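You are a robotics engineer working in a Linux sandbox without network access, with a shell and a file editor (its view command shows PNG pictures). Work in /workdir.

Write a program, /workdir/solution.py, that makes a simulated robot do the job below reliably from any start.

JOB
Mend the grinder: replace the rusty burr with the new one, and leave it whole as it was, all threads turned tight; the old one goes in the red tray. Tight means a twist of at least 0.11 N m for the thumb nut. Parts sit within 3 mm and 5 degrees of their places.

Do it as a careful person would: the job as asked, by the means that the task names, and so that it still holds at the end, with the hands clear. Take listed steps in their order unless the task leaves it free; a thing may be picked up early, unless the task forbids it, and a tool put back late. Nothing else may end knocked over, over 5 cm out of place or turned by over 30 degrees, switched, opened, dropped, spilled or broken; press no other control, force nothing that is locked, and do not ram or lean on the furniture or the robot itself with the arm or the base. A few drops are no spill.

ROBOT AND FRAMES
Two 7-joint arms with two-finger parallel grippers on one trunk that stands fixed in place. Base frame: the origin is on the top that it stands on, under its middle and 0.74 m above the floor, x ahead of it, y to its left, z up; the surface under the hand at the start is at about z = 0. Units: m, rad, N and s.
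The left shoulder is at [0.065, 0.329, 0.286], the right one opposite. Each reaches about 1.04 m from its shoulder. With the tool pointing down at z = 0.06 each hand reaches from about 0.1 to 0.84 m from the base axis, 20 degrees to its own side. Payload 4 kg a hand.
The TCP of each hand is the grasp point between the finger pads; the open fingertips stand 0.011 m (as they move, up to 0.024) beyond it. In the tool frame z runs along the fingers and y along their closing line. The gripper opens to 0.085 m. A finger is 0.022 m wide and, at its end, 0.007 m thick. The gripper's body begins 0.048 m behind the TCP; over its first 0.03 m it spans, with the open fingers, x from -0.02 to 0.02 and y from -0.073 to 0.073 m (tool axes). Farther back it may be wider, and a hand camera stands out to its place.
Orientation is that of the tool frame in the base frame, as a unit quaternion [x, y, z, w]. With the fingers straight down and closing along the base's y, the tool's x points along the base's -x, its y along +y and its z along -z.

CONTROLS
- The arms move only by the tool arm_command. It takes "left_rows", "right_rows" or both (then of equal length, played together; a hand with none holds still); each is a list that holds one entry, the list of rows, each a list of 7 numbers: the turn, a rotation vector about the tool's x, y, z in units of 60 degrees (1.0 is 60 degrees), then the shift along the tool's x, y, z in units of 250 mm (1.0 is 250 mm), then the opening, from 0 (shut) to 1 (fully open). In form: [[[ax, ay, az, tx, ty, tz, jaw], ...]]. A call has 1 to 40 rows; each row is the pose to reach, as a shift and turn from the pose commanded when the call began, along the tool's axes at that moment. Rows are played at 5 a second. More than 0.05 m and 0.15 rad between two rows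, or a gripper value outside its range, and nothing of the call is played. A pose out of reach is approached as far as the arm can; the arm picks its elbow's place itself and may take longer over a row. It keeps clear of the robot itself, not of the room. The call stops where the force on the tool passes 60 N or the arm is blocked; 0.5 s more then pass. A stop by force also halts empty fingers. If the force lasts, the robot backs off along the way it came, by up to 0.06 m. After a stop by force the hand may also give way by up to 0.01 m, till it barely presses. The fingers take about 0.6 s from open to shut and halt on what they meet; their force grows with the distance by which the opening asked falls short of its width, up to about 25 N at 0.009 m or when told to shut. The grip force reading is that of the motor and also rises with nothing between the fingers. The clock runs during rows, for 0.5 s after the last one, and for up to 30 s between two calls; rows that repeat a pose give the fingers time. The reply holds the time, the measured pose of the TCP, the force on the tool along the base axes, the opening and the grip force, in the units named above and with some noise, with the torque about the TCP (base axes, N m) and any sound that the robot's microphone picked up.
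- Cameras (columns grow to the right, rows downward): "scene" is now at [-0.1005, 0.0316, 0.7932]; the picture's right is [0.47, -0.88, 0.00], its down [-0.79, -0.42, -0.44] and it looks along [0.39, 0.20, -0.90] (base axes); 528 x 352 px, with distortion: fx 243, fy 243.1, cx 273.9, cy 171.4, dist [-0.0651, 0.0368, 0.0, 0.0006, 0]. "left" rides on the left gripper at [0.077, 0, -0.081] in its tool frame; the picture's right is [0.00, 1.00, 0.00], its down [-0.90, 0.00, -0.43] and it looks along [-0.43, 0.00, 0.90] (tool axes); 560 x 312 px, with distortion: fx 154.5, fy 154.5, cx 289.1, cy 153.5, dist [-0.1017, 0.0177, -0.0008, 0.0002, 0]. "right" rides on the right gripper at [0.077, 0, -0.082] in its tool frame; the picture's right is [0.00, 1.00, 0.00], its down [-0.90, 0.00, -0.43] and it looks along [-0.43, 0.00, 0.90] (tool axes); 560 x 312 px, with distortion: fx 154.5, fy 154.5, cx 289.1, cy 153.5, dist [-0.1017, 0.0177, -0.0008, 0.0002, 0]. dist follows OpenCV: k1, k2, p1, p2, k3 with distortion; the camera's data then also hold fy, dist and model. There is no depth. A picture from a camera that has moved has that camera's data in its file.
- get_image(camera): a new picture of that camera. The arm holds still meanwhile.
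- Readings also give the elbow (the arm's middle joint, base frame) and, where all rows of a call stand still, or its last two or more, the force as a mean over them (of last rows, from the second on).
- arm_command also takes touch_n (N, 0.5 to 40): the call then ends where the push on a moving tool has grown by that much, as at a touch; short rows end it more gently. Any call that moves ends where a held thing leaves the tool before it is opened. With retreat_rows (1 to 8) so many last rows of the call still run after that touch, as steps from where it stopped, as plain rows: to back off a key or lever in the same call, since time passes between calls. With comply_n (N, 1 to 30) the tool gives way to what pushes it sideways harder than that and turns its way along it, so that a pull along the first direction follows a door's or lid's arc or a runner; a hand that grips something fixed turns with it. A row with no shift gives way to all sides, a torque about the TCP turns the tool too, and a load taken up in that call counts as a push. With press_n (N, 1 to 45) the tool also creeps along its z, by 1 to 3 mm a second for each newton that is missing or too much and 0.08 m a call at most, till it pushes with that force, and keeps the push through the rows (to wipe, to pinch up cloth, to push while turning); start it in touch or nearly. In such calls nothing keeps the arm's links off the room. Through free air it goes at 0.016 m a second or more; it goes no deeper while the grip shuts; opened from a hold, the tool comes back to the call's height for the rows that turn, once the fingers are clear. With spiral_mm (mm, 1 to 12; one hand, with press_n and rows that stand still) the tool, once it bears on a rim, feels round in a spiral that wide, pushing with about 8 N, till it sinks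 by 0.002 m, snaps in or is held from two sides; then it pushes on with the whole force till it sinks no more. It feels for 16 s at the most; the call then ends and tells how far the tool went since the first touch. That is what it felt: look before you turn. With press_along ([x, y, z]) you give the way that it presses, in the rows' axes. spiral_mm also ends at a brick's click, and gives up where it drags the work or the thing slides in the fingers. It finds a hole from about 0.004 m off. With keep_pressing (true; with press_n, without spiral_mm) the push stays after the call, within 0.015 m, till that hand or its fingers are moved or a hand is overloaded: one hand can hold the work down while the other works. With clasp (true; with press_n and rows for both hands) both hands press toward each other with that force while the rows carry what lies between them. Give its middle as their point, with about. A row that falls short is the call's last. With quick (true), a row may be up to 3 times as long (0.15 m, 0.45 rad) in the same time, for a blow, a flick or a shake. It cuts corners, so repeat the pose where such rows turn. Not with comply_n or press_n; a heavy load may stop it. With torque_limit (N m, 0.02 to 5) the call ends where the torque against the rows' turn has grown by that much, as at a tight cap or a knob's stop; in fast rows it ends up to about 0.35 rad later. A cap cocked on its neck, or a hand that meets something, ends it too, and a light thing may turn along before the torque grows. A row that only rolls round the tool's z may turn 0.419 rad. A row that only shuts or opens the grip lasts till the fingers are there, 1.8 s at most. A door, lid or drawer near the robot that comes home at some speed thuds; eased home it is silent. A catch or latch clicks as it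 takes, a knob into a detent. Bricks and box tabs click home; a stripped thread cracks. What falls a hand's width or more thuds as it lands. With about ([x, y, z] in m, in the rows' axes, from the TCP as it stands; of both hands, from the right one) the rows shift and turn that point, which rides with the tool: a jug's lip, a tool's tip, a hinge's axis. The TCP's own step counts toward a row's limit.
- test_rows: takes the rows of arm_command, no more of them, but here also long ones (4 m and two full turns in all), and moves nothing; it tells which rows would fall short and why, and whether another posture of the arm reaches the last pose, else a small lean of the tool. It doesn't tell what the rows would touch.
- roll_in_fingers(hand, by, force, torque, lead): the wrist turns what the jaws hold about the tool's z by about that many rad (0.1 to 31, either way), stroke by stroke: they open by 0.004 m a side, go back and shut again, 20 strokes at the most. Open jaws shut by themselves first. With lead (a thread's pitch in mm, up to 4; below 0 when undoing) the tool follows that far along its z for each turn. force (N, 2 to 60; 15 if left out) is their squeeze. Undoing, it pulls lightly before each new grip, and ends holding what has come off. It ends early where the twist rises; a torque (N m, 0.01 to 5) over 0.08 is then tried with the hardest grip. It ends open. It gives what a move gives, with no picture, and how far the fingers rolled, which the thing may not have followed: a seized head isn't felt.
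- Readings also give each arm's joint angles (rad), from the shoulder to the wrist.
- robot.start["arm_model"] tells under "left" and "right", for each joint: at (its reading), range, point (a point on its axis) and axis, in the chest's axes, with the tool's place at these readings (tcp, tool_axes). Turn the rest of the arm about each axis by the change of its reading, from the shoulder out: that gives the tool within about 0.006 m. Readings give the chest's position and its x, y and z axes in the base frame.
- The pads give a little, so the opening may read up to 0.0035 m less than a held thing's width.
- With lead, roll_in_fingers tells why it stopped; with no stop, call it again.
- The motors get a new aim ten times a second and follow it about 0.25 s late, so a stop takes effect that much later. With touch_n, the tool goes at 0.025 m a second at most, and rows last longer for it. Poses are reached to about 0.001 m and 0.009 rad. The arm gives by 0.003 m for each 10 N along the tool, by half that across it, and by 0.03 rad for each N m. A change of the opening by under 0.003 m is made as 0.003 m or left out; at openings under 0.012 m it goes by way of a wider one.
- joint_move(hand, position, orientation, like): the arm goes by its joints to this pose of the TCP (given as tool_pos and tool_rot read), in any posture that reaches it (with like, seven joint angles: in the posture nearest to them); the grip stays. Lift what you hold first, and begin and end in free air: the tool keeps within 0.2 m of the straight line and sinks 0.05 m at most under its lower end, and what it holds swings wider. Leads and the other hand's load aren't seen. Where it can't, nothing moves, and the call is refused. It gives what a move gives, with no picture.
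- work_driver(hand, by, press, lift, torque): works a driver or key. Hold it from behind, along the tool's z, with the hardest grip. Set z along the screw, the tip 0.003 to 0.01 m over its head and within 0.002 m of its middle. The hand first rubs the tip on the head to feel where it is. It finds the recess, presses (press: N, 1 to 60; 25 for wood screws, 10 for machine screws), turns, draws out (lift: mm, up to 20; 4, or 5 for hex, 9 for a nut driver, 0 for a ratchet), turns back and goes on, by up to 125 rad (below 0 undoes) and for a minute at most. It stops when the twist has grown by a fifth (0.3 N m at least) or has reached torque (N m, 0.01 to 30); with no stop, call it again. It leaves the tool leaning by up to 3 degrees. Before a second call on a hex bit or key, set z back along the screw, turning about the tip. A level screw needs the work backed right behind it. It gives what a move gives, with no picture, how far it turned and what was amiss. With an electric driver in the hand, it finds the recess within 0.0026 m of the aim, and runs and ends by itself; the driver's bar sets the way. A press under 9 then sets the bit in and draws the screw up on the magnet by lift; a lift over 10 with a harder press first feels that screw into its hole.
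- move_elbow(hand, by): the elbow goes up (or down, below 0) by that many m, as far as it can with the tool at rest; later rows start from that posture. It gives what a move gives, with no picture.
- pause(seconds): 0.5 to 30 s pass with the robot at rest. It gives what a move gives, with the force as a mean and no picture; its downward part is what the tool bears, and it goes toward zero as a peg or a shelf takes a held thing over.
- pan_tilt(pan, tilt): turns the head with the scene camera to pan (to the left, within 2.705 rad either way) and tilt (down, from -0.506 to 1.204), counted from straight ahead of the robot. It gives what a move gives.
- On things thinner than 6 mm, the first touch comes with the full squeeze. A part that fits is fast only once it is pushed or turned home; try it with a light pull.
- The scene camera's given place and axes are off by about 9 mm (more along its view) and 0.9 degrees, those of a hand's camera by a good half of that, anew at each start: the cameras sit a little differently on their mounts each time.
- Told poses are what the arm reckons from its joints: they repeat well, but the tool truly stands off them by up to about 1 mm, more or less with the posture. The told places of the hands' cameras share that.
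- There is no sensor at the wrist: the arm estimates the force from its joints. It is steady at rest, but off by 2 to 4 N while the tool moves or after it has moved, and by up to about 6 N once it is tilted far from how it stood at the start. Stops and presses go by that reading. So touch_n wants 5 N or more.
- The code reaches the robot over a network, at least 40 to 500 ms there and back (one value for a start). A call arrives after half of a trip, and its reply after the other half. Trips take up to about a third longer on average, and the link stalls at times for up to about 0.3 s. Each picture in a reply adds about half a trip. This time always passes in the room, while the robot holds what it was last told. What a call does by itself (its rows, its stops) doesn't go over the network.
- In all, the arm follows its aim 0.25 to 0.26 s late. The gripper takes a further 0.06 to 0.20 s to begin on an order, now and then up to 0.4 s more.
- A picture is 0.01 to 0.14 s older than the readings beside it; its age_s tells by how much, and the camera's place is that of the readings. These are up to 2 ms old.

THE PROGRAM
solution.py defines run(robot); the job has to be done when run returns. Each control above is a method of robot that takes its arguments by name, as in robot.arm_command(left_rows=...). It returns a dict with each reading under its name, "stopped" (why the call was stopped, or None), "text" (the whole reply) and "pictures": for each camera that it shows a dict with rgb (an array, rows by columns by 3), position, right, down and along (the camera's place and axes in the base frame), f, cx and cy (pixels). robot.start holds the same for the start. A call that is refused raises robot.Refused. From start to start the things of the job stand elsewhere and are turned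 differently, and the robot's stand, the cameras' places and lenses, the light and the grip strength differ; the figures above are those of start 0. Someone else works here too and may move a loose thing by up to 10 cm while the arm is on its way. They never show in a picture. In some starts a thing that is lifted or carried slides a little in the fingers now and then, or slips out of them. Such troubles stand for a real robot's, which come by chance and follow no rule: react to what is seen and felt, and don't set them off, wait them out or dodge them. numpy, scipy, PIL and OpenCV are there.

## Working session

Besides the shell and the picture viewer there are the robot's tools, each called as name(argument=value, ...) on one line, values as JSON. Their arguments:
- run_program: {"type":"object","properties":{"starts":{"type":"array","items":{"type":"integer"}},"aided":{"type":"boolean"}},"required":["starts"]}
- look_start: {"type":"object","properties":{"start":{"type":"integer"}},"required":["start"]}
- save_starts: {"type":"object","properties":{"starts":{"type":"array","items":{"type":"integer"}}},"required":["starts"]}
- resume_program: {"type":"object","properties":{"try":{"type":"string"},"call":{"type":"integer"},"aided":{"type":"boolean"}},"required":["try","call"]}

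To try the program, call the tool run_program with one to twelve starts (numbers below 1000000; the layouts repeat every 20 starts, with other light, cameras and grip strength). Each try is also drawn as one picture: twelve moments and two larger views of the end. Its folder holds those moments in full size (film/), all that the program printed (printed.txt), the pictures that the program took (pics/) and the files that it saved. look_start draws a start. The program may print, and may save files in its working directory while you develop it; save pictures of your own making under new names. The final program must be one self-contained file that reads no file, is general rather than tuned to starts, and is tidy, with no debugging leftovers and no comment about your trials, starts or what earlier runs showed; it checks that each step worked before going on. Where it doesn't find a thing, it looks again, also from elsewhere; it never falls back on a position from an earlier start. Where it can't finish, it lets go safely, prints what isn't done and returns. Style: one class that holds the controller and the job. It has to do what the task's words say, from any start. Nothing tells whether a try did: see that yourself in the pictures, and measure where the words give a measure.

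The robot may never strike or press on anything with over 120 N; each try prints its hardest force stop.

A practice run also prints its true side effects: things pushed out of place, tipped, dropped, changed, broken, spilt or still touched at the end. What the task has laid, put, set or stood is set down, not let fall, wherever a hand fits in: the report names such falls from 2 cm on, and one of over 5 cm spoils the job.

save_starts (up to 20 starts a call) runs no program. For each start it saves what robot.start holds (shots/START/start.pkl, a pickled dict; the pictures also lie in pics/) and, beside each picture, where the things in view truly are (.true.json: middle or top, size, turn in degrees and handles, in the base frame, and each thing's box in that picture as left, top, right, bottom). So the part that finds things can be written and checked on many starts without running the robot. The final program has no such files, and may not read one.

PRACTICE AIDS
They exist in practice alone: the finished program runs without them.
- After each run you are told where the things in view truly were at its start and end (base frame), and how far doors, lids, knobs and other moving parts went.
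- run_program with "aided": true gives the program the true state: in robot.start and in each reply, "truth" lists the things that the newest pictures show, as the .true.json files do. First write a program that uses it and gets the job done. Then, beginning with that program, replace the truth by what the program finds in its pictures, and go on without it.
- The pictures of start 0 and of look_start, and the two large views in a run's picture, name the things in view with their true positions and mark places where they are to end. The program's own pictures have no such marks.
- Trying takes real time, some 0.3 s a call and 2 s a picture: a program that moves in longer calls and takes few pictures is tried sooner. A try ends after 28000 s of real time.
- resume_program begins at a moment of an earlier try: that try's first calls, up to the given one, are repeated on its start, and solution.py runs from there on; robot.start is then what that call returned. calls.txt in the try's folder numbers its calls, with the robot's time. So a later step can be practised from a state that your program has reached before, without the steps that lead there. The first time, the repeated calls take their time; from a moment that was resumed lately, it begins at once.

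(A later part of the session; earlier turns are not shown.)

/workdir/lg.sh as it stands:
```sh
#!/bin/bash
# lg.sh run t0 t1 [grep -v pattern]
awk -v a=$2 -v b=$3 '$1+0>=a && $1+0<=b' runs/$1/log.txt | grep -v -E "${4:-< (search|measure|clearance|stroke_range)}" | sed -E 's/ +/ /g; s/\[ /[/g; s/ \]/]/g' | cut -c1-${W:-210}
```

```bash
cd /workdir; f(){ echo "== $1"; ./lg.sh 023_start$1 $2 $3 "XX" | grep -E "IDENT|look [0-9]|HUNT|seize|set_down|land|PART|WARN" | sed -E 's/ q \[[^]]*\]//; s/joints \[[^]]*\]//; s/ F \[[^]]*\]//; s/near \[[^]]*\]//; s/, \[[^]]*\]\)$//; s/([0-9]\.[0-9]{3})[0-9]/\1/g' | cut -c1-${4:-170}; }; f 7 230 480 | head -24; f 3 600 802 | head -30; f 8 225 348; f 15 222 300
```

```text
== 7
 257.6 look 14 left here [0.678 0.155 0.110 3.732 0.] 
 257.6 IDENT crank  0.55 [0.777 0.188 3.351] z0.000 t74 ; 0.52 [0.777 0.187 3.299] z0.004 t74 ; 0.42 [0.776 0.192 3.089] z0.000 t0 TRUE ([0.732, 0.199, 0.014], 74, -172.0
 268.7 look 15 left here [0.577 0.296 0.214 3.859 0.5] 
 268.7 IDENT crank  0.36 [0.65 0.397 3.194] z0.000 t74 ; 0.32 [0.658 0.396 -0.052] z0.000 t-74 ; 0.30 [0.649 0.415 3.194] z0.000 t0 TRUE ([0.732, 0.199, 0.014], 74, -172.
 288.4 look 16 left here [0.692 0.328 0.259 3.653 0.5] 
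 288.4 IDENT crank  0.40 [0.766 0.398 -0.052] z0.000 t-74 ; 0.37 [0.765 0.398 3.194] z0.000 t74 ; 0.34 [0.964 0.193 1.623] z0.000 t0 TRUE ([0.732, 0.199, 0.014], 74, -172
 304.9 look 17 left here [0.732 0.257 0.215 4.245 0.5] 
 304.9 IDENT crank  0.40 [0.794 0.41 0.] z0.000 t0 ; 0.39 [0.794 0.394 -0.052] z0.000 t-74 ; 0.28 [0.964 0.392 3.142] z0.000 t74 TRUE ([0.732, 0.199, 0.014], 74, -172.0
 323.1 look 18 left here [0.596 0.352 0.259 4.237 0.5] 
 323.1 IDENT crank  0.38 [0.643 0.4 -0.052] z0.000 t-74 ; 0.35 [0.812 0.393 3.089] z0.000 t74 ; 0.34 [0.677 0.394 3.089] z0.000 t74 TRUE ([0.732, 0.199, 0.014], 74, -172.
 340.6 look 19 left here [0.558 0.298 0.215 3.868 0.5] 
 340.6 IDENT crank  0.38 [0.678 0.397 -0.052] z0.000 t-74 ; 0.36 [0.74 0.397 -0.052] z0.000 t-74 ; 0.35 [0.849 0.394 3.142] z0.000 t74 TRUE ([0.732, 0.199, 0.014], 74, -1
 359.0 look 20 left here [0.379 0.286 0.260 3.938 0.5] 
 359.0 IDENT crank  0.61 [0.77 0.192 3.299] z0.004 t74 ; 0.61 [0.774 0.19 3.299] z0.000 t74 ; 0.45 [0.772 0.2 2.932] z0.000 t-74 TRUE ([0.732, 0.199, 0.014], 74, -172.0
 380.4 look 21 left here [0.487 0.168 0.171 3.451 0.] 
 380.4 IDENT crank  0.40 [0.495 0.018 1.518] z0.000 t0 ; 0.36 [0.585 0.117 3.037] z0.000 t-74 ; 0.33 [0.56 0.13 3.979] z0.000 t74 TRUE ([0.732, 0.199, 0.014], 74, -172.0
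 412.3 look 22 left here [0.446 0.211 0.260 3.298 0.] 
 412.3 IDENT crank  0.42 [0.504 0.15 4.294] z0.000 t-74 ; 0.40 [0.545 0.006 2.304] z0.000 t0 ; 0.38 [0.591 0.126 3.089] z0.122 t0 TRUE ([0.732, 0.199, 0.014], 74, -172.0
 444.8 look 23 left here [0.435 0.110 0.109 3.059 0.] 
 444.8 IDENT crank  0.27 [0.545 0.142 4.66] z0.000 t74 ; 0.27 [0.546 0.139 4.451] z0.000 t0 ; 0.27 [0.543 0.165 4.398] z0.062 t74 TRUE ([0.732, 0.199, 0.014], 74, -172.0,
 470.6 look 24 left here [0.485 0.140 0.232 2.941 0.] 
 470.6 IDENT crank  0.37 [0.528 0.152 4.189] z0.000 t0 ; 0.36 [0.552 0.027 2.723] z0.000 t74 ; 0.34 [0.637 0.094 4.241] z0.000 t0 TRUE ([0.732, 0.199, 0.014], 74, -172.0
== 3
 605.4 look 43 right here [0.608 -0.178 0.260 4.304 0.] 
 605.4 IDENT new burr  0.62 [0.564 -0.018 0.367] z0.000 t109 ; 0.49 [0.592 -0.029 4.555] z0.000 t109 ; 0.43 [0.576 -0.046 0.] z0.000 t0 TRUE ([0.572, -0.035, 0.014], 109,
 611.6 look 44 right here [0.542 -0.089 0.109 4.280 0.] 
 611.6 IDENT new burr  0.42 [0.565 -0.016 0.314] z0.000 t109 ; 0.24 [0.574 -0.046 0.] z0.000 t0 ; 0.17 [0.498 0.001 1.257] z0.000 t109 TRUE ([0.572, -0.035, 0.014], 109, 
 618.6 look 45 right here [0.319 -0.008 0.109 4.272 0.] 
 618.6 IDENT new burr  0.20 [0.369 -0.048 3.194] z0.000 t109 ; 0.12 [0.352 0.041 0.419] z0.062 t109 ; 0.10 [0.362 -0.014 0.] z0.000 t0 TRUE ([0.572, -0.035, 0.014], 109, 
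 624.8 look 46 right here [0.651 -0.124 0.259 3.743 0.5] 
 624.8 IDENT new burr  0.48 [0.532 0.212 5.393] z0.000 t109 ; 0.41 [0.67 0.163 4.503] z0.000 t109 ; 0.39 [0.535 0.212 5.812] z0.000 t109 TRUE ([0.572, -0.035, 0.014], 109
 634.0 look 47 right here [0.408 0.146 0.110 3.604 0.5] 
 634.0 IDENT new burr  0.48 [0.571 0.205 0.576] z0.000 t109 ; 0.38 [0.563 0.211 6.021] z0.000 t109 ; 0.34 [0.583 0.285 0.419] z0.000 t109 TRUE ([0.572, -0.035, 0.014], 10
 641.0 look 48 right here [0.536 0.129 0.109 3.441 0.5] 
 641.0 IDENT new burr  0.39 [0.563 0.209 0.052] z0.000 t109 ; 0.37 [0.658 0.193 6.074] z0.000 t109 ; 0.37 [0.586 0.189 0.] z0.000 t0 TRUE ([0.572, -0.035, 0.014], 109, -1
 648.1 look 49 right here [0.460 0.002 0.259 3.570 0.5] 
 648.1 IDENT new burr  0.43 [0.566 0.207 0.] z0.000 t109 ; 0.41 [0.365 0.242 0.785] z0.000 t109 ; 0.38 [0.519 0.161 2.723] z0.000 t109 TRUE ([0.572, -0.035, 0.014], 109, 
 654.5 look 50 right here [0.451 0.143 0.110 3.548 0.5] 
 654.5 IDENT new burr  0.46 [0.574 0.207 0.052] z0.000 t109 ; 0.43 [0.574 0.208 5.917] z0.000 t109 ; 0.38 [0.539 0.199 4.922] z0.000 t109 TRUE ([0.572, -0.035, 0.014], 10
 665.4 look 51 right here [0.263 0.176 0.110 3.606 0.5] 
 665.4 IDENT new burr  0.45 [0.379 0.246 0.157] z0.000 t109 ; 0.38 [0.35 0.252 6.021] z0.000 t109 ; 0.31 [0.445 0.185 2.723] z0.000 t109 TRUE ([0.572, -0.035, 0.014], 109
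 672.8 look 52 right here [0.398 -0.034 0.260 3.412 0.] 
 672.8 IDENT new burr  0.41 [0.356 0.245 5.864] z0.000 t109 ; 0.41 [0.432 0.013 0.] z0.062 t0 ; 0.41 [0.36 0.243 0.524] z0.000 t109 TRUE ([0.572, -0.035, 0.014], 109, -10
 681.0 look 53 right here [0.24 0.171 0.109 3.640 0.5] 
 681.0 IDENT new burr  0.45 [0.38 0.246 0.052] z0.000 t109 ; 0.41 [0.355 0.247 5.76] z0.000 t109 ; 0.32 [0.379 0.262 2.775] z0.000 t109 TRUE ([0.572, -0.035, 0.014], 109,
 688.2 look 54 right here [0.371 -0.009 0.172 3.495 0.] 
 688.2 IDENT new burr  0.35 [0.455 -0.02 3.77] z0.062 t109 ; 0.34 [0.438 0.006 0.] z0.062 t0 ; 0.23 [0.374 -0.063 3.403] z0.000 t109 TRUE ([0.572, -0.035, 0.014], 109, -1
 698.2 look 55 right here [0.395 -0.224 0.259 3.227 0.] 
 698.2 IDENT new burr  0.47 [0.556 -0.043 2.513] z0.000 t109 ; 0.45 [0.563 -0.015 0.524] z0.000 t109 ; 0.40 [0.567 -0.03 0.] z0.000 t0 TRUE ([0.572, -0.035, 0.014], 109, 
 706.1 look 56 right here [0.370 -0.364 0.109 2.803 0.] 
 706.1 IDENT new burr  0.28 [0.437 -0.395 0.052] z0.000 t109 ; 0.26 [0.373 -0.422 1.99] z0.000 t109 ; 0.25 [0.438 -0.421 4.398] z0.000 t109 TRUE ([0.572, -0.035, 0.014], 
 716.6 look 57 right here [0.319 -0.318 0.110 1.353 0.] 
== 8
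 230.6 > seize (thumb nut, [0.156 -0.127 0.066 2.356 0.209], [0.162 -0.132 0.027 2.356 0.209]) 
 241.8 < seize True
 247.2 > set_down (thumb nut, [0.18 -0.17 2.600], 0.000, 2.600) 
 252.7 < land 0.003
 257.9 look 10 left here [0.141 -0.117 0.260 2.200 0.] 
 257.9 IDENT thumb nut  0.76 [0.19 -0.173 4.136] z0.000 t90 ; 0.73 [0.182 -0.167 0.] z0.000 t0 ; 0.33 [0.337 -0.038 0.628] z0.062 t90 TRUE ([0.181, -0.169, 0.014], 90, -1
 262.0 look 11 left here [0.150 -0.107 0.108 1.997 0.] 
 262.0 IDENT thumb nut  0.79 [0.191 -0.173 4.189] z0.000 t90 ; 0.68 [0.183 -0.169 0.] z0.000 t0 TRUE ([0.181, -0.169, 0.014], 90, -121.0
 262.0 HUNT thumb nut [0.191 -0.173 4.189] 0.0 tilt 90 true ([0.181, -0.169, 0.014], 90)
 269.6 > seize (thumb nut, [0.160 -0.155 0.063 -0.523 -0.436], [0.175 -0.163 0.026 -0.523 -0.436]) 
 281.2 < seize True
 289.8 > set_down (thumb nut, [0.4 0.09 0.914], 0.000, 0.914) 
 295.2 < land 0.004
 301.5 look 12 left here [0.404 0.154 0.259 1.514 0.] 
 301.5 IDENT thumb nut  0.87 [0.404 0.096 0.] z0.000 t0 ; 0.73 [0.408 0.104 5.76] z0.000 t90 ; 0.31 [0.329 -0.044 3.875] z0.000 t90 TRUE ([0.404, 0.094, 0.01], 0, 45.0
 305.4 look 13 left here [0.380 0.156 0.109 1.931 0.] 
 305.4 IDENT thumb nut  0.89 [0.404 0.095 0.] z0.000 t0 ; 0.58 [0.408 0.107 5.917] z0.000 t90 TRUE ([0.404, 0.094, 0.01], 0, 45.0
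 305.4 HUNT thumb nut [0.404 0.095 0.] 0.0 tilt 0 true ([0.404, 0.094, 0.01], 0)
 309.2 look 14 left here [0.362 0.160 0.101 2.130 0.] 
 309.2 PART thumb nut 2.130742250966773 [0.403 0.095 0.] err mm [-0.1 1.7] tilt 0 deg -45.0
 311.3 > seize (thumb nut, [0.403 0.095 0.042 2.130 0.], [0.403 0.095 0.027 2.130 0.]) 
 319.0 < seize False
 324.8 > seize (thumb nut, [0.403 0.095 0.066 3.665 -0.], [0.403 0.095 0.026 3.665 -0.]) 
 337.2 < seize False
 342.2 look 15 left here [0.338 0.096 0.26 3.131 0.] 
 342.2 IDENT thumb nut  0.83 [0.475 0.102 0.] z0.000 t0 ; 0.74 [0.481 0.109 5.655] z0.000 t90 ; 0.29 [0.332 -0.041 4.346] z0.000 t90 TRUE ([0.474, 0.1, 0.01], 0, 46.0
 347.5 look 16 left here [0.410 0.109 0.109 3.028 0.] 
 347.5 IDENT thumb nut  0.89 [0.474 0.101 0.] z0.000 t0 ; 0.60 [0.466 0.097 2.094] z0.000 t90 TRUE ([0.474, 0.1, 0.01], 0, 46.0
 347.5 HUNT thumb nut [0.474 0.101 0.] 0.0 tilt 0 true ([0.474, 0.1, 0.01], 0)
== 15
 222.8 look 11 left here [0.228 -0.204 0.109 1.646 0.] 
 222.8 IDENT thumb nut  0.74 [0.241 -0.257 5.707] z0.000 t90 ; 0.62 [0.236 -0.265 0.] z0.000 t0 TRUE ([0.236, -0.266, 0.014], 90, -31.0
 222.8 HUNT thumb nut [0.241 -0.257 5.707] 0.0 tilt 90 true ([0.236, -0.266, 0.014], 90)
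 230.9 > seize (thumb nut, [0.234 -0.267 0.067 4.136 0.], [0.234 -0.267 0.027 4.136 0.]) 
 241.8 < seize True
 248.4 > set_down (thumb nut, [0.24 -0.21 3.085], 0.000, 3.085) 
 253.3 < land 0.004
 258.0 look 12 left here [0.181 -0.180 0.259 2.685 0.] 
 258.0 IDENT thumb nut  0.73 [0.25 -0.204 4.765] z0.000 t90 ; 0.67 [0.241 -0.205 0.] z0.000 t0 TRUE ([0.239, -0.204, 0.014], 90, -91.0
 261.1 look 13 left here [0.184 -0.166 0.110 2.479 0.] 
 261.1 IDENT thumb nut  0.73 [0.25 -0.204 4.765] z0.000 t90 ; 0.66 [0.242 -0.205 0.] z0.000 t0 TRUE ([0.239, -0.204, 0.014], 90, -91.0
 261.1 HUNT thumb nut [0.25 -0.204 4.765] 0.0 tilt 90 true ([0.239, -0.204, 0.014], 90)
 267.6 > seize (thumb nut, [0.215 -0.206 0.063 0.052 -0.436], [0.231 -0.205 0.026 0.052 -0.436]) 
 278.0 < seize True
 285.8 > set_down (thumb nut, [0.24 -0.27 1.056], 0.000, 1.056) 
 290.9 < land 0.004
 296.2 look 14 left here [0.246 -0.206 0.259 1.456 0.] 
 296.2 IDENT thumb nut  0.84 [0.242 -0.267 0.] z0.000 t0 ; 0.73 [0.236 -0.274 2.513] z0.000 t90 ; 0.48 [0.521 -0.407 0.] z0.000 t0 TRUE ([0.243, -0.266, 0.01], 0, -14.0
 299.9 look 15 left here [0.237 -0.202 0.110 1.66 0.] 
 299.9 IDENT thumb nut  0.89 [0.243 -0.266 0.] z0.000 t0 ; 0.63 [0.247 -0.257 5.864] z0.000 t90 TRUE ([0.243, -0.266, 0.01], 0, -14.0
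 299.9 HUNT thumb nut [0.243 -0.266 0.] 0.0 tilt 0 true ([0.243, -0.266, 0.01], 0)
```

```bash
cd /workdir; wc -l main.py; sed -n 1,320p main.py
```

```text
1439 main.py
"""Mends a hand coffee grinder: takes it apart, swaps the cone burr and builds it up again.

A thing's pose is (x, y, yaw). A loose part also has z, the height of what it lies on, and a tilt
about its own x, which is None while unknown; a part on the spindle has no pose.
A stance of the hand is (x, y, z, yaw, lean): the TCP, the heading of the side that faces away
from the hand's camera, and how far the hand leans that way.
"""
import itertools
import math
from types import SimpleNamespace as Record

import cv2
import numpy as np
from scipy import ndimage, optimize
from scipy.spatial.transform import Rotation

UP = np.array([0.0, 0.0, 1.0])


def heading(angle):
    """Level unit vectors."""
    return np.stack([np.cos(angle), np.sin(angle), np.zeros(np.shape(angle))], -1)


def wrap(angle, period=math.tau):
    return (angle + period / 2) % period - period / 2


def dot(a, b):
    return np.sum(a * b, -1)


def norm(a):
    return np.linalg.norm(a, axis=-1)


def rotation(vector):
    return Rotation.from_rotvec(vector).as_matrix()


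def rise(height):
    """An upward step of a stance."""
    return np.array([0.0, 0.0, height, 0.0, 0.0])


def at_height(stance, z):
    return np.r_[stance[:2], z, stance[3:]]


def tool_axes(stance):
    yaw, lean = stance[..., 3], stance[..., 4:]
    y = heading(yaw + math.pi / 2)
    z = -np.sin(lean) * heading(yaw) - np.cos(lean) * UP
    return np.stack([np.cross(y, z), y, z], -1)


def circle(radius, z, count=24, x=0.0, gap=0.0):
    """Points with outward normals, less an opening toward +x; a negative radius faces inward."""
    normals = heading(gap + (np.arange(count) + 0.5) * (math.tau - 2 * gap) / count)
    return radius * normals + [x, 0.0, z], normals


def sides(half_width, z, along, headings):
    """Points with outward normals on straight edges that face the given headings."""
    angles = np.repeat(headings, len(along))
    shifts = np.tile(along, len(headings))[:, None] * heading(angles + math.pi / 2)
    return half_width * heading(angles) + shifts + z * UP, heading(angles)


def corners(half_width, z, count):
    """The edges of a square near its corners."""
    along = np.linspace(0.034, 0.058, count)
    return sides(half_width, z, np.r_[-along, along], np.arange(4) * math.pi / 2)


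def shank(half_width, z, count):
    """The two edges of the crank's arm."""
    points, normals = sides(half_width, z, np.linspace(-0.022, 0.022, count),
                            [math.pi / 2, -math.pi / 2])
    return points + [0.042, 0.0, 0.0], normals


def turned(*profile, x=0.0):
    """Points on a convex body of revolution, from pairs of radius and height in mm."""
    return np.concatenate([circle(radius / 1000, z / 1000, 20, x)[0] for radius, z in profile])


# Colour classes. A palette row holds log R/G, log B/G and log brightness, less the table's.
TABLE, PALE, WOOD, RED, BLUE, BRASS, BLACK, UNSEEN = range(8)
PALETTE = np.float32([
    (TABLE, 0, 0, 0), (TABLE, 0.02, -0.03, -0.7), (TABLE, 0.04, 0.02, 0.3),
    (PALE, 0.22, 0.08, 0.45), (PALE, 0.22, 0.06, -0.25), (BLACK, 0.25, 0, -1.35),
    (WOOD, 0.58, -0.25, -0.6), (WOOD, 0.5, -0.2, -0.1), (RED, 1.05, 0, -0.6),
    (BLUE, -0.06, 0.42, -0.4), (BRASS, 0.45, -0.8, -0.1), (BRASS, 0.36, -0.5, 0.3)])
GROUND, GREY, RUST = (TABLE, BLUE, RED), (PALE, BLACK), (WOOD, RED)

# Colour channels that fall from the inside of an outline to its outside.
REDDER, YELLOWER, GREYER, BRIGHTER = np.float32(
    [(1, -1, 0), (1, 0, -1), (0.6, -1, 0.4), (0.7, 0.3, 0)])


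def other_than(*kinds):
    return [kind for kind in range(UNSEEN) if kind not in kinds]


# A thing is searched by its marks (where which colours show) and measured by its outlines.
MILL_MARKS = [(circle(0.005, 0.163), [BRASS]), (circle(0.033, 0.12), GREY),
              (circle(0.058, 0.03), [WOOD]), (circle(0.14, 0.03), GROUND)]
BOX_MARKS = [(corners(0.059, 0.062, 5), [WOOD]), (corners(0.067, 0.062, 5), other_than(WOOD))]
BOX_OUTLINE = (corners(0.063, 0.062, 18), REDDER)
MILL_OUTLINES = [BOX_OUTLINE, (circle(0.0455, 0.122, 140), -YELLOWER),
                 (circle(0.0133, 0.164, 70), YELLOWER)]
TRAY_MARKS = {colour: [(circle(0.056, 0.01), [colour]), (circle(0.035, 0.005), [colour]),
                       (circle(0.098, 0.01), [TABLE])] for colour in (RED, BLUE)}
RIM_MARKS = [(corners(0.061, 0.025, 5), RUST), (corners(0.069, 0.025, 5), other_than(RED))]

# Parts, top down. seat: height of the foot when built in. hold, ahead, aside, lean: the grip,
# from the foot's middle. The low parts are taken with a lean so that the palm clears the spindle.
# A fallen part is known by its solids (colours and convex pieces) at one of its tilts, in degrees.
# It is taken at a pinch point, and falls back on its foot once tipped up to the tilt "settle".
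PART = dict(ahead=0.0, aside=0.0, lean=0.0, middle=0.0, play=0.003, tilts=[0], settle=15)
BURR = dict(seat=0.062, radius=0.021, hold=0.05, opening=0.034, width=0.0179, ahead=0.006,
            lean=math.radians(30), tilts=[0, 109], pinch=[(0, 0, 0.032)], settle=39)
CONE, STEM = turned((20.5, 0), (20.5, 2), (9, 22)), turned((9, 22), (9, 36))
ARM = np.array([(x, y, z) for x in (0.01, 0.09) for y in (-0.007, 0.007) for z in (0.005, 0.009)])
PARTS = [
    dict(name="thumb nut", seat=0.148, radius=0.014, hold=0.027, opening=0.038, width=0.0265,
         marks=[(circle(0.0105, 0.016), [BRASS]), (circle(0.004, 0.019), [BRASS, PALE]),
                (circle(0.0175, 0.014), other_than(BRASS))],
         outlines=[(circle(0.0133, 0.016, 70), YELLOWER)],
         solids=[([BRASS], turned((13.5, 5.5), (13.5, 16), (7, 19)), turned((9, 0), (9, 5)))],
         tilts=[0, 90], pinch=[(0, 0, 0.0115)], settle=20),
    dict(name="crank", seat=0.136, radius=0.056, hold=0.026, opening=0.04, width=0.0232,
         middle=0.0425, play=0.0016,
         marks=[(circle(0.009, 0.012), GREY), (shank(0.003, 0.01, 8), GREY),
                (circle(0.008, 0.024, x=0.084), RUST), (shank(0.011, 0.01, 8), GROUND),
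                (circle(0.016, 0.012, gap=1.0), GROUND)],
         outlines=[(circle(0.012, 0.012, 70, gap=1.0), GREYER), (shank(0.007, 0.01, 20), GREYER),
                   (circle(0.013, 0.022, 40, x=0.084), REDDER)],
         solids=[([WOOD], turned((9, 15), (13, 21), (13, 27), (8, 34), x=0.084),
                  turned((5, 9), (6, 15), x=0.084)), (GREY, turned((12, 0), (12, 12)), ARM)],
         tilts=[0, 74, -74], pinch=[(0.084, 0, 0.025)]),
    dict(name="cover", seat=0.113, radius=0.046, hold=0.036, opening=0.04, width=0.0237,
         marks=[(circle(0.042, 0.009), GREY), (circle(0.022, 0.009), GREY),
                (circle(0.05, 0.009), other_than(*GREY))],
         outlines=[(circle(0.0455, 0.009, 140), GREYER)],
         solids=[(GREY, turned((41, 0), (45.5, 6), (45.5, 9)), turned((12, 9), (12, 23)))],
         pinch=[(0, 0, 0.022)]),
    dict(name="hopper", seat=0.074, radius=0.046, hold=0.0615, opening=0.018, width=0.0045,
         aside=0.0432,
         marks=[(circle(0.042, 0.045), [BRASS, WOOD]), (circle(0.03, 0.03), [BRASS]),
                (circle(0.05, 0.045), other_than(BRASS))],
         outlines=[(circle(0.045, 0.045, 140), YELLOWER)],
         solids=[([BRASS, WOOD], turned((24, 9), (45, 37), (45, 45)), turned((24, 0), (24, 9)))],
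         tilts=[0, 68], pinch=[(0.0432, 0, 0.048), (-0.0432, 0, 0.048)]),
    dict(name="ring burr", seat=0.062, radius=0.026, hold=0.037, opening=0.066, width=0.0509,
         ahead=0.004, lean=math.radians(30),
         marks=[(circle(0.0225, 0.023), [PALE]), (circle(0.03, 0.023), other_than(PALE)),
                (circle(0.011, 0.023), other_than(PALE))],
         outlines=[(circle(0.0255, 0.023, 100), GREYER), (circle(-0.0195, 0.023, 80), BRIGHTER)],
         solids=[([PALE], turned((25.5, 23))), ([], turned((25.5, 0), (25.5, 23))),
                 ([], turned((19.5, 24)))],
         tilts=[0, 90], pinch=[(0, 0, 0.0115)], settle=30),
    dict(BURR, name="rusty burr",
         marks=[(circle(0.016, 0.005), RUST), (circle(0.011, 0.015), RUST),
                (circle(0.025, 0.005), other_than(*RUST))],
         outlines=[(circle(0.0205, 0.002, 80), REDDER)],
         solids=[([WOOD], CONE, STEM)]),
    dict(BURR, name="new burr",
         marks=[(circle(0.0072, 0.036), [PALE]), (circle(0.002, 0.036), other_than(PALE)),
                (circle(0.028, 0.004), GROUND)],
         outlines=[(circle(0.009, 0.036, 50), BRIGHTER), (circle(-0.0053, 0.036, 30), BRIGHTER)],
         solids=[([PALE], STEM), ([], CONE), ([], turned((20.5, 0))), ([], turned((5.3, 36)))])]

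JAW_SPAN = 0.085
FINGERTIP = 0.0235     # how far the nearly shut fingers stand beyond the TCP
LEANS = (-0.65, 0.85)  # between these the hand and its camera stay off the table
TRAY_FLOOR, BOX_TOP, COVER_TOP = 0.004, 0.062, 0.122
OVER_MILL = 0.19       # a foot at this height clears the whole grinder
OVER_TABLE = 0.075     # and at this one all that lies on the table
OVER_LEAFLET = 0.3
SPINDLE_TOP = 0.159
PITCH = 0.001
MOST_TURNS = 12
ROLL_STEP = 0.25
AWKWARD = 10           # the effort beyond which a stance is out of the question
TIGHT = 0.25           # N m
MAP_CELL, MAP_CORNER, MAP_SHAPE = 0.01, np.array([-0.3, -0.95]), (150, 190)
MAST = [(0.0, 0.0, 0.065, 0.12), (-0.02, 0.0, 0.035, 0.35), (-0.07, 0.0, 0.05, 1.0)]
# Balls (x, y, z, radius) that wrap the hand, in the tool frame.
HAND_BALLS = np.array([
    (0, 0.025, 0, 0.018), (0, -0.025, 0, 0.018), (0, 0.045, -0.055, 0.03),
    (0, -0.045, -0.055, 0.03), (0.07, 0.025, -0.1, 0.035), (0.07, -0.025, -0.1, 0.035),
    (0, 0, -0.12, 0.045), (0, 0, -0.2, 0.05), (0, 0, -0.3, 0.055)])


class GrinderMender:
    """Finds the things, drives one arm and does the job. A part that is lost raises LookupError."""

    def __init__(self, robot):
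        self.robot = robot
        self.reading = robot.start
        self.arms = {hand: self.read_arm(hand) for hand in ("left", "right")}
        self.mounts = {camera: np.zeros(6) for camera in ("scene", "left", "right")}
        self.parts = [Record(**{**PART, **part}, pose=None, z=part["seat"], tilt=0.0, off=0.0, turn=0.0,
                             hull=np.vstack([piece for solid in part["solids"] for piece in solid[1:]]))
                      for part in PARTS]
        self.nut, self.crank, self.cover, self.hopper, self.ring, self.rusty, self.new = self.parts
        self.hand = self.held = self.here = self.axes = self.mill = self.nut_top = None
        self.opening = JAW_SPAN
        self.views, self.trays, self.blocked, self.misses = [], {}, [], []
        self.free = self.to_leaflet = self.to_wall = None

    # ------------------------------------------------------------------ seeing

    def develop(self, camera, picture):
        """Makes a view of a picture: its colour classes and the camera's corrected place."""
        rgb = picture["rgb"].astype(np.float32)
        soft = cv2.GaussianBlur(rgb, (0, 0), 0.7) + 3
        tone = np.log(np.dstack([soft[..., ::2] / soft[..., 1:2], soft.mean(2)]))
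        green = (tone[..., :2].max(2) < -0.02) & (tone[..., :2].mean(2) < -0.12) & (tone[..., 2] > 3.6)
        if green.any():
            tone -= np.median(tone[green], 0)
        apart = (tone[:, :, None] - PALETTE[:, 1:]) * np.float32([1, 1, 0.35])
        kinds = PALETTE[dot(apart, apart).argmin(2), 0].astype(np.uint8)
        view = Record(camera=camera, picture=picture, rgb=rgb, kinds=kinds, reading=self.reading)
        self.remount(view, self.mounts[camera])
        return view

    def look(self, camera=None):
        camera = camera or self.hand
        return self.develop(camera, self.robot.get_image(camera=camera)["pictures"][camera])

    @staticmethod
    def remount(view, mount):
        """Shifts and turns a view's camera in its own axes."""
        told = np.array([view.picture[key] for key in ("right", "down", "along")], float)
        view.eye = view.picture["position"] + mount[:3] @ told
        view.axes = rotation(mount[3:]) @ told

    @staticmethod
    def project(view, points):
        """Rows and columns at which points show."""
        lens = view.picture
        seen = (points - view.eye) @ view.axes.T
        x, y = (seen[..., k] / np.maximum(seen[..., 2], 1e-3) for k in (0, 1))
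        k1, k2, p1, p2, k3 = lens["dist"]
        r2 = x * x + y * y
        scale = 1 + r2 * (k1 + r2 * (k2 + r2 * k3))
        column = lens["cx"] + lens["f"] * (x * scale + 2 * p1 * x * y + p2 * (r2 + 2 * x * x))
        row = lens["cy"] + lens["fy"] * (y * scale + p1 * (r2 + 2 * y * y) + 2 * p2 * x * y)
        return np.where(r2 < 7, [row, column], -9.0)

    def sample(self, view, image, points, outside=0.0):
        return ndimage.map_coordinates(image.astype(np.float32), self.project(view, points),
                                       order=1, cval=outside)

    @staticmethod
    def placed(shape, pose, z=0.0):
        turn = rotation(pose[2] * UP)
        return shape[0] @ turn.T + [pose[0], pose[1], z], shape[1] @ turn.T

    def share(self, view, mark, pose, z=0.0):
        """How much of a mark shows its colours."""
        return self.sample(view, np.isin(view.kinds, mark[1]), self.placed(mark[0], pose, z)[0]).mean()

    def search(self, view, marks, near, z=0.0, span=0.15, step=0.0015, turns=(0.0,)):
        """The pose within a span at which the marks fit best, and how well (0 to 1)."""
        size = 2 * round(span / step) + 1
        layers = []
        for (points, _), kinds in marks:
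            rim = int(norm(points[:, :2]).max() / step) + 1
            ticks = (np.arange(size + 2 * rim) - size // 2 - rim) * step
            grid = np.meshgrid(near[0] + ticks, near[1] + ticks, z + points[0, 2], indexing="ij")
            layer = self.sample(view, np.isin(view.kinds, kinds), np.concatenate(grid, 2))
            layers.append((points, rim, cv2.GaussianBlur(layer, (0, 0), 0.8)))
        ticks = (np.arange(size) - size // 2) * step
        nearness = 1 - 0.05 * np.hypot(*np.meshgrid(ticks, ticks)) / span
        best = (np.array(near, float), 0.0)
        for yaw in near[2] + np.asarray(turns):
            score = 1.0
            for points, rim, layer in layers:
                cells = np.rint((points @ rotation(yaw * UP).T)[:, :2] / step).astype(int) + rim
                hits = sum(layer[i:i + size, j:j + size] for i, j in cells)
                score = score * (0.02 + hits / len(cells))
            score = score ** (1 / len(layers)) * nearness
            i, j = np.unravel_index(score.argmax(), score.shape)
            if score[i, j] > best[1]:
                best = (np.array([near[0] + ticks[i], near[1] + ticks[j], yaw]), score[i, j])
        return best

    def edges(self, view, outline, pose, z, reach):
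        """Finds an outline's edge within some pixels along each of its normals."""
        points, normals = self.placed(outline[0], pose, z)
        pixel = norm(points.mean(0) - view.eye) / view.picture["f"]
        steps = np.arange(-int(3 * reach) - 6, int(3 * reach) + 7) * pixel / 3
        probes = points[:, None] + steps[:, None] * normals[:, None]
        profile = self.sample(view, view.rgb @ outline[1], probes, np.nan)
        fall = np.nan_to_num(-3 * ndimage.gaussian_filter1d(profile, 2.0, axis=1, order=1))[:, 5:-5]
        peak = fall[:, 1:-1].argmax(1) + 1
        a, b, c = (fall[np.arange(len(fall)), peak + k] for k in (-1, 0, 1))
        found = (b > a) & (b >= c) & (b > 0)
        shift = steps[5 + peak] + found * pixel / 6 * (a - c) / np.minimum(a - 2 * b + c, -1e-6)
        weight = found * np.minimum(b / max(np.percentile(b, 60), 2), 1) ** 2
        return Record(points=points, normals=normals, shift=shift, weight=weight, pixel=pixel)

    def measure(self, view, outlines, pose, z=0.0, reaches=(3, 2, 1.5)):
        """Lays outlines on their edges: the pose, each one's growth and the share that fits."""
        pose = np.array(pose, float)
        for reach in reaches:
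            slopes, shifts, weights = [], [], []
            for k, outline in enumerate(outlines):
                edge = self.edges(view, outline, pose, z, reach)
                slope = np.zeros((len(edge.points), 3 + len(outlines)))
                slope[:, :2] = edge.normals[:, :2]
                slope[:, 2] = np.cross(edge.points - [*pose[:2], 0], edge.normals)[:, 2]
                slope[:, 3 + k] = 1
                slopes.append(slope / edge.pixel)
                shifts.append(edge.shift / edge.pixel)
                weights.append(edge.weight)
```

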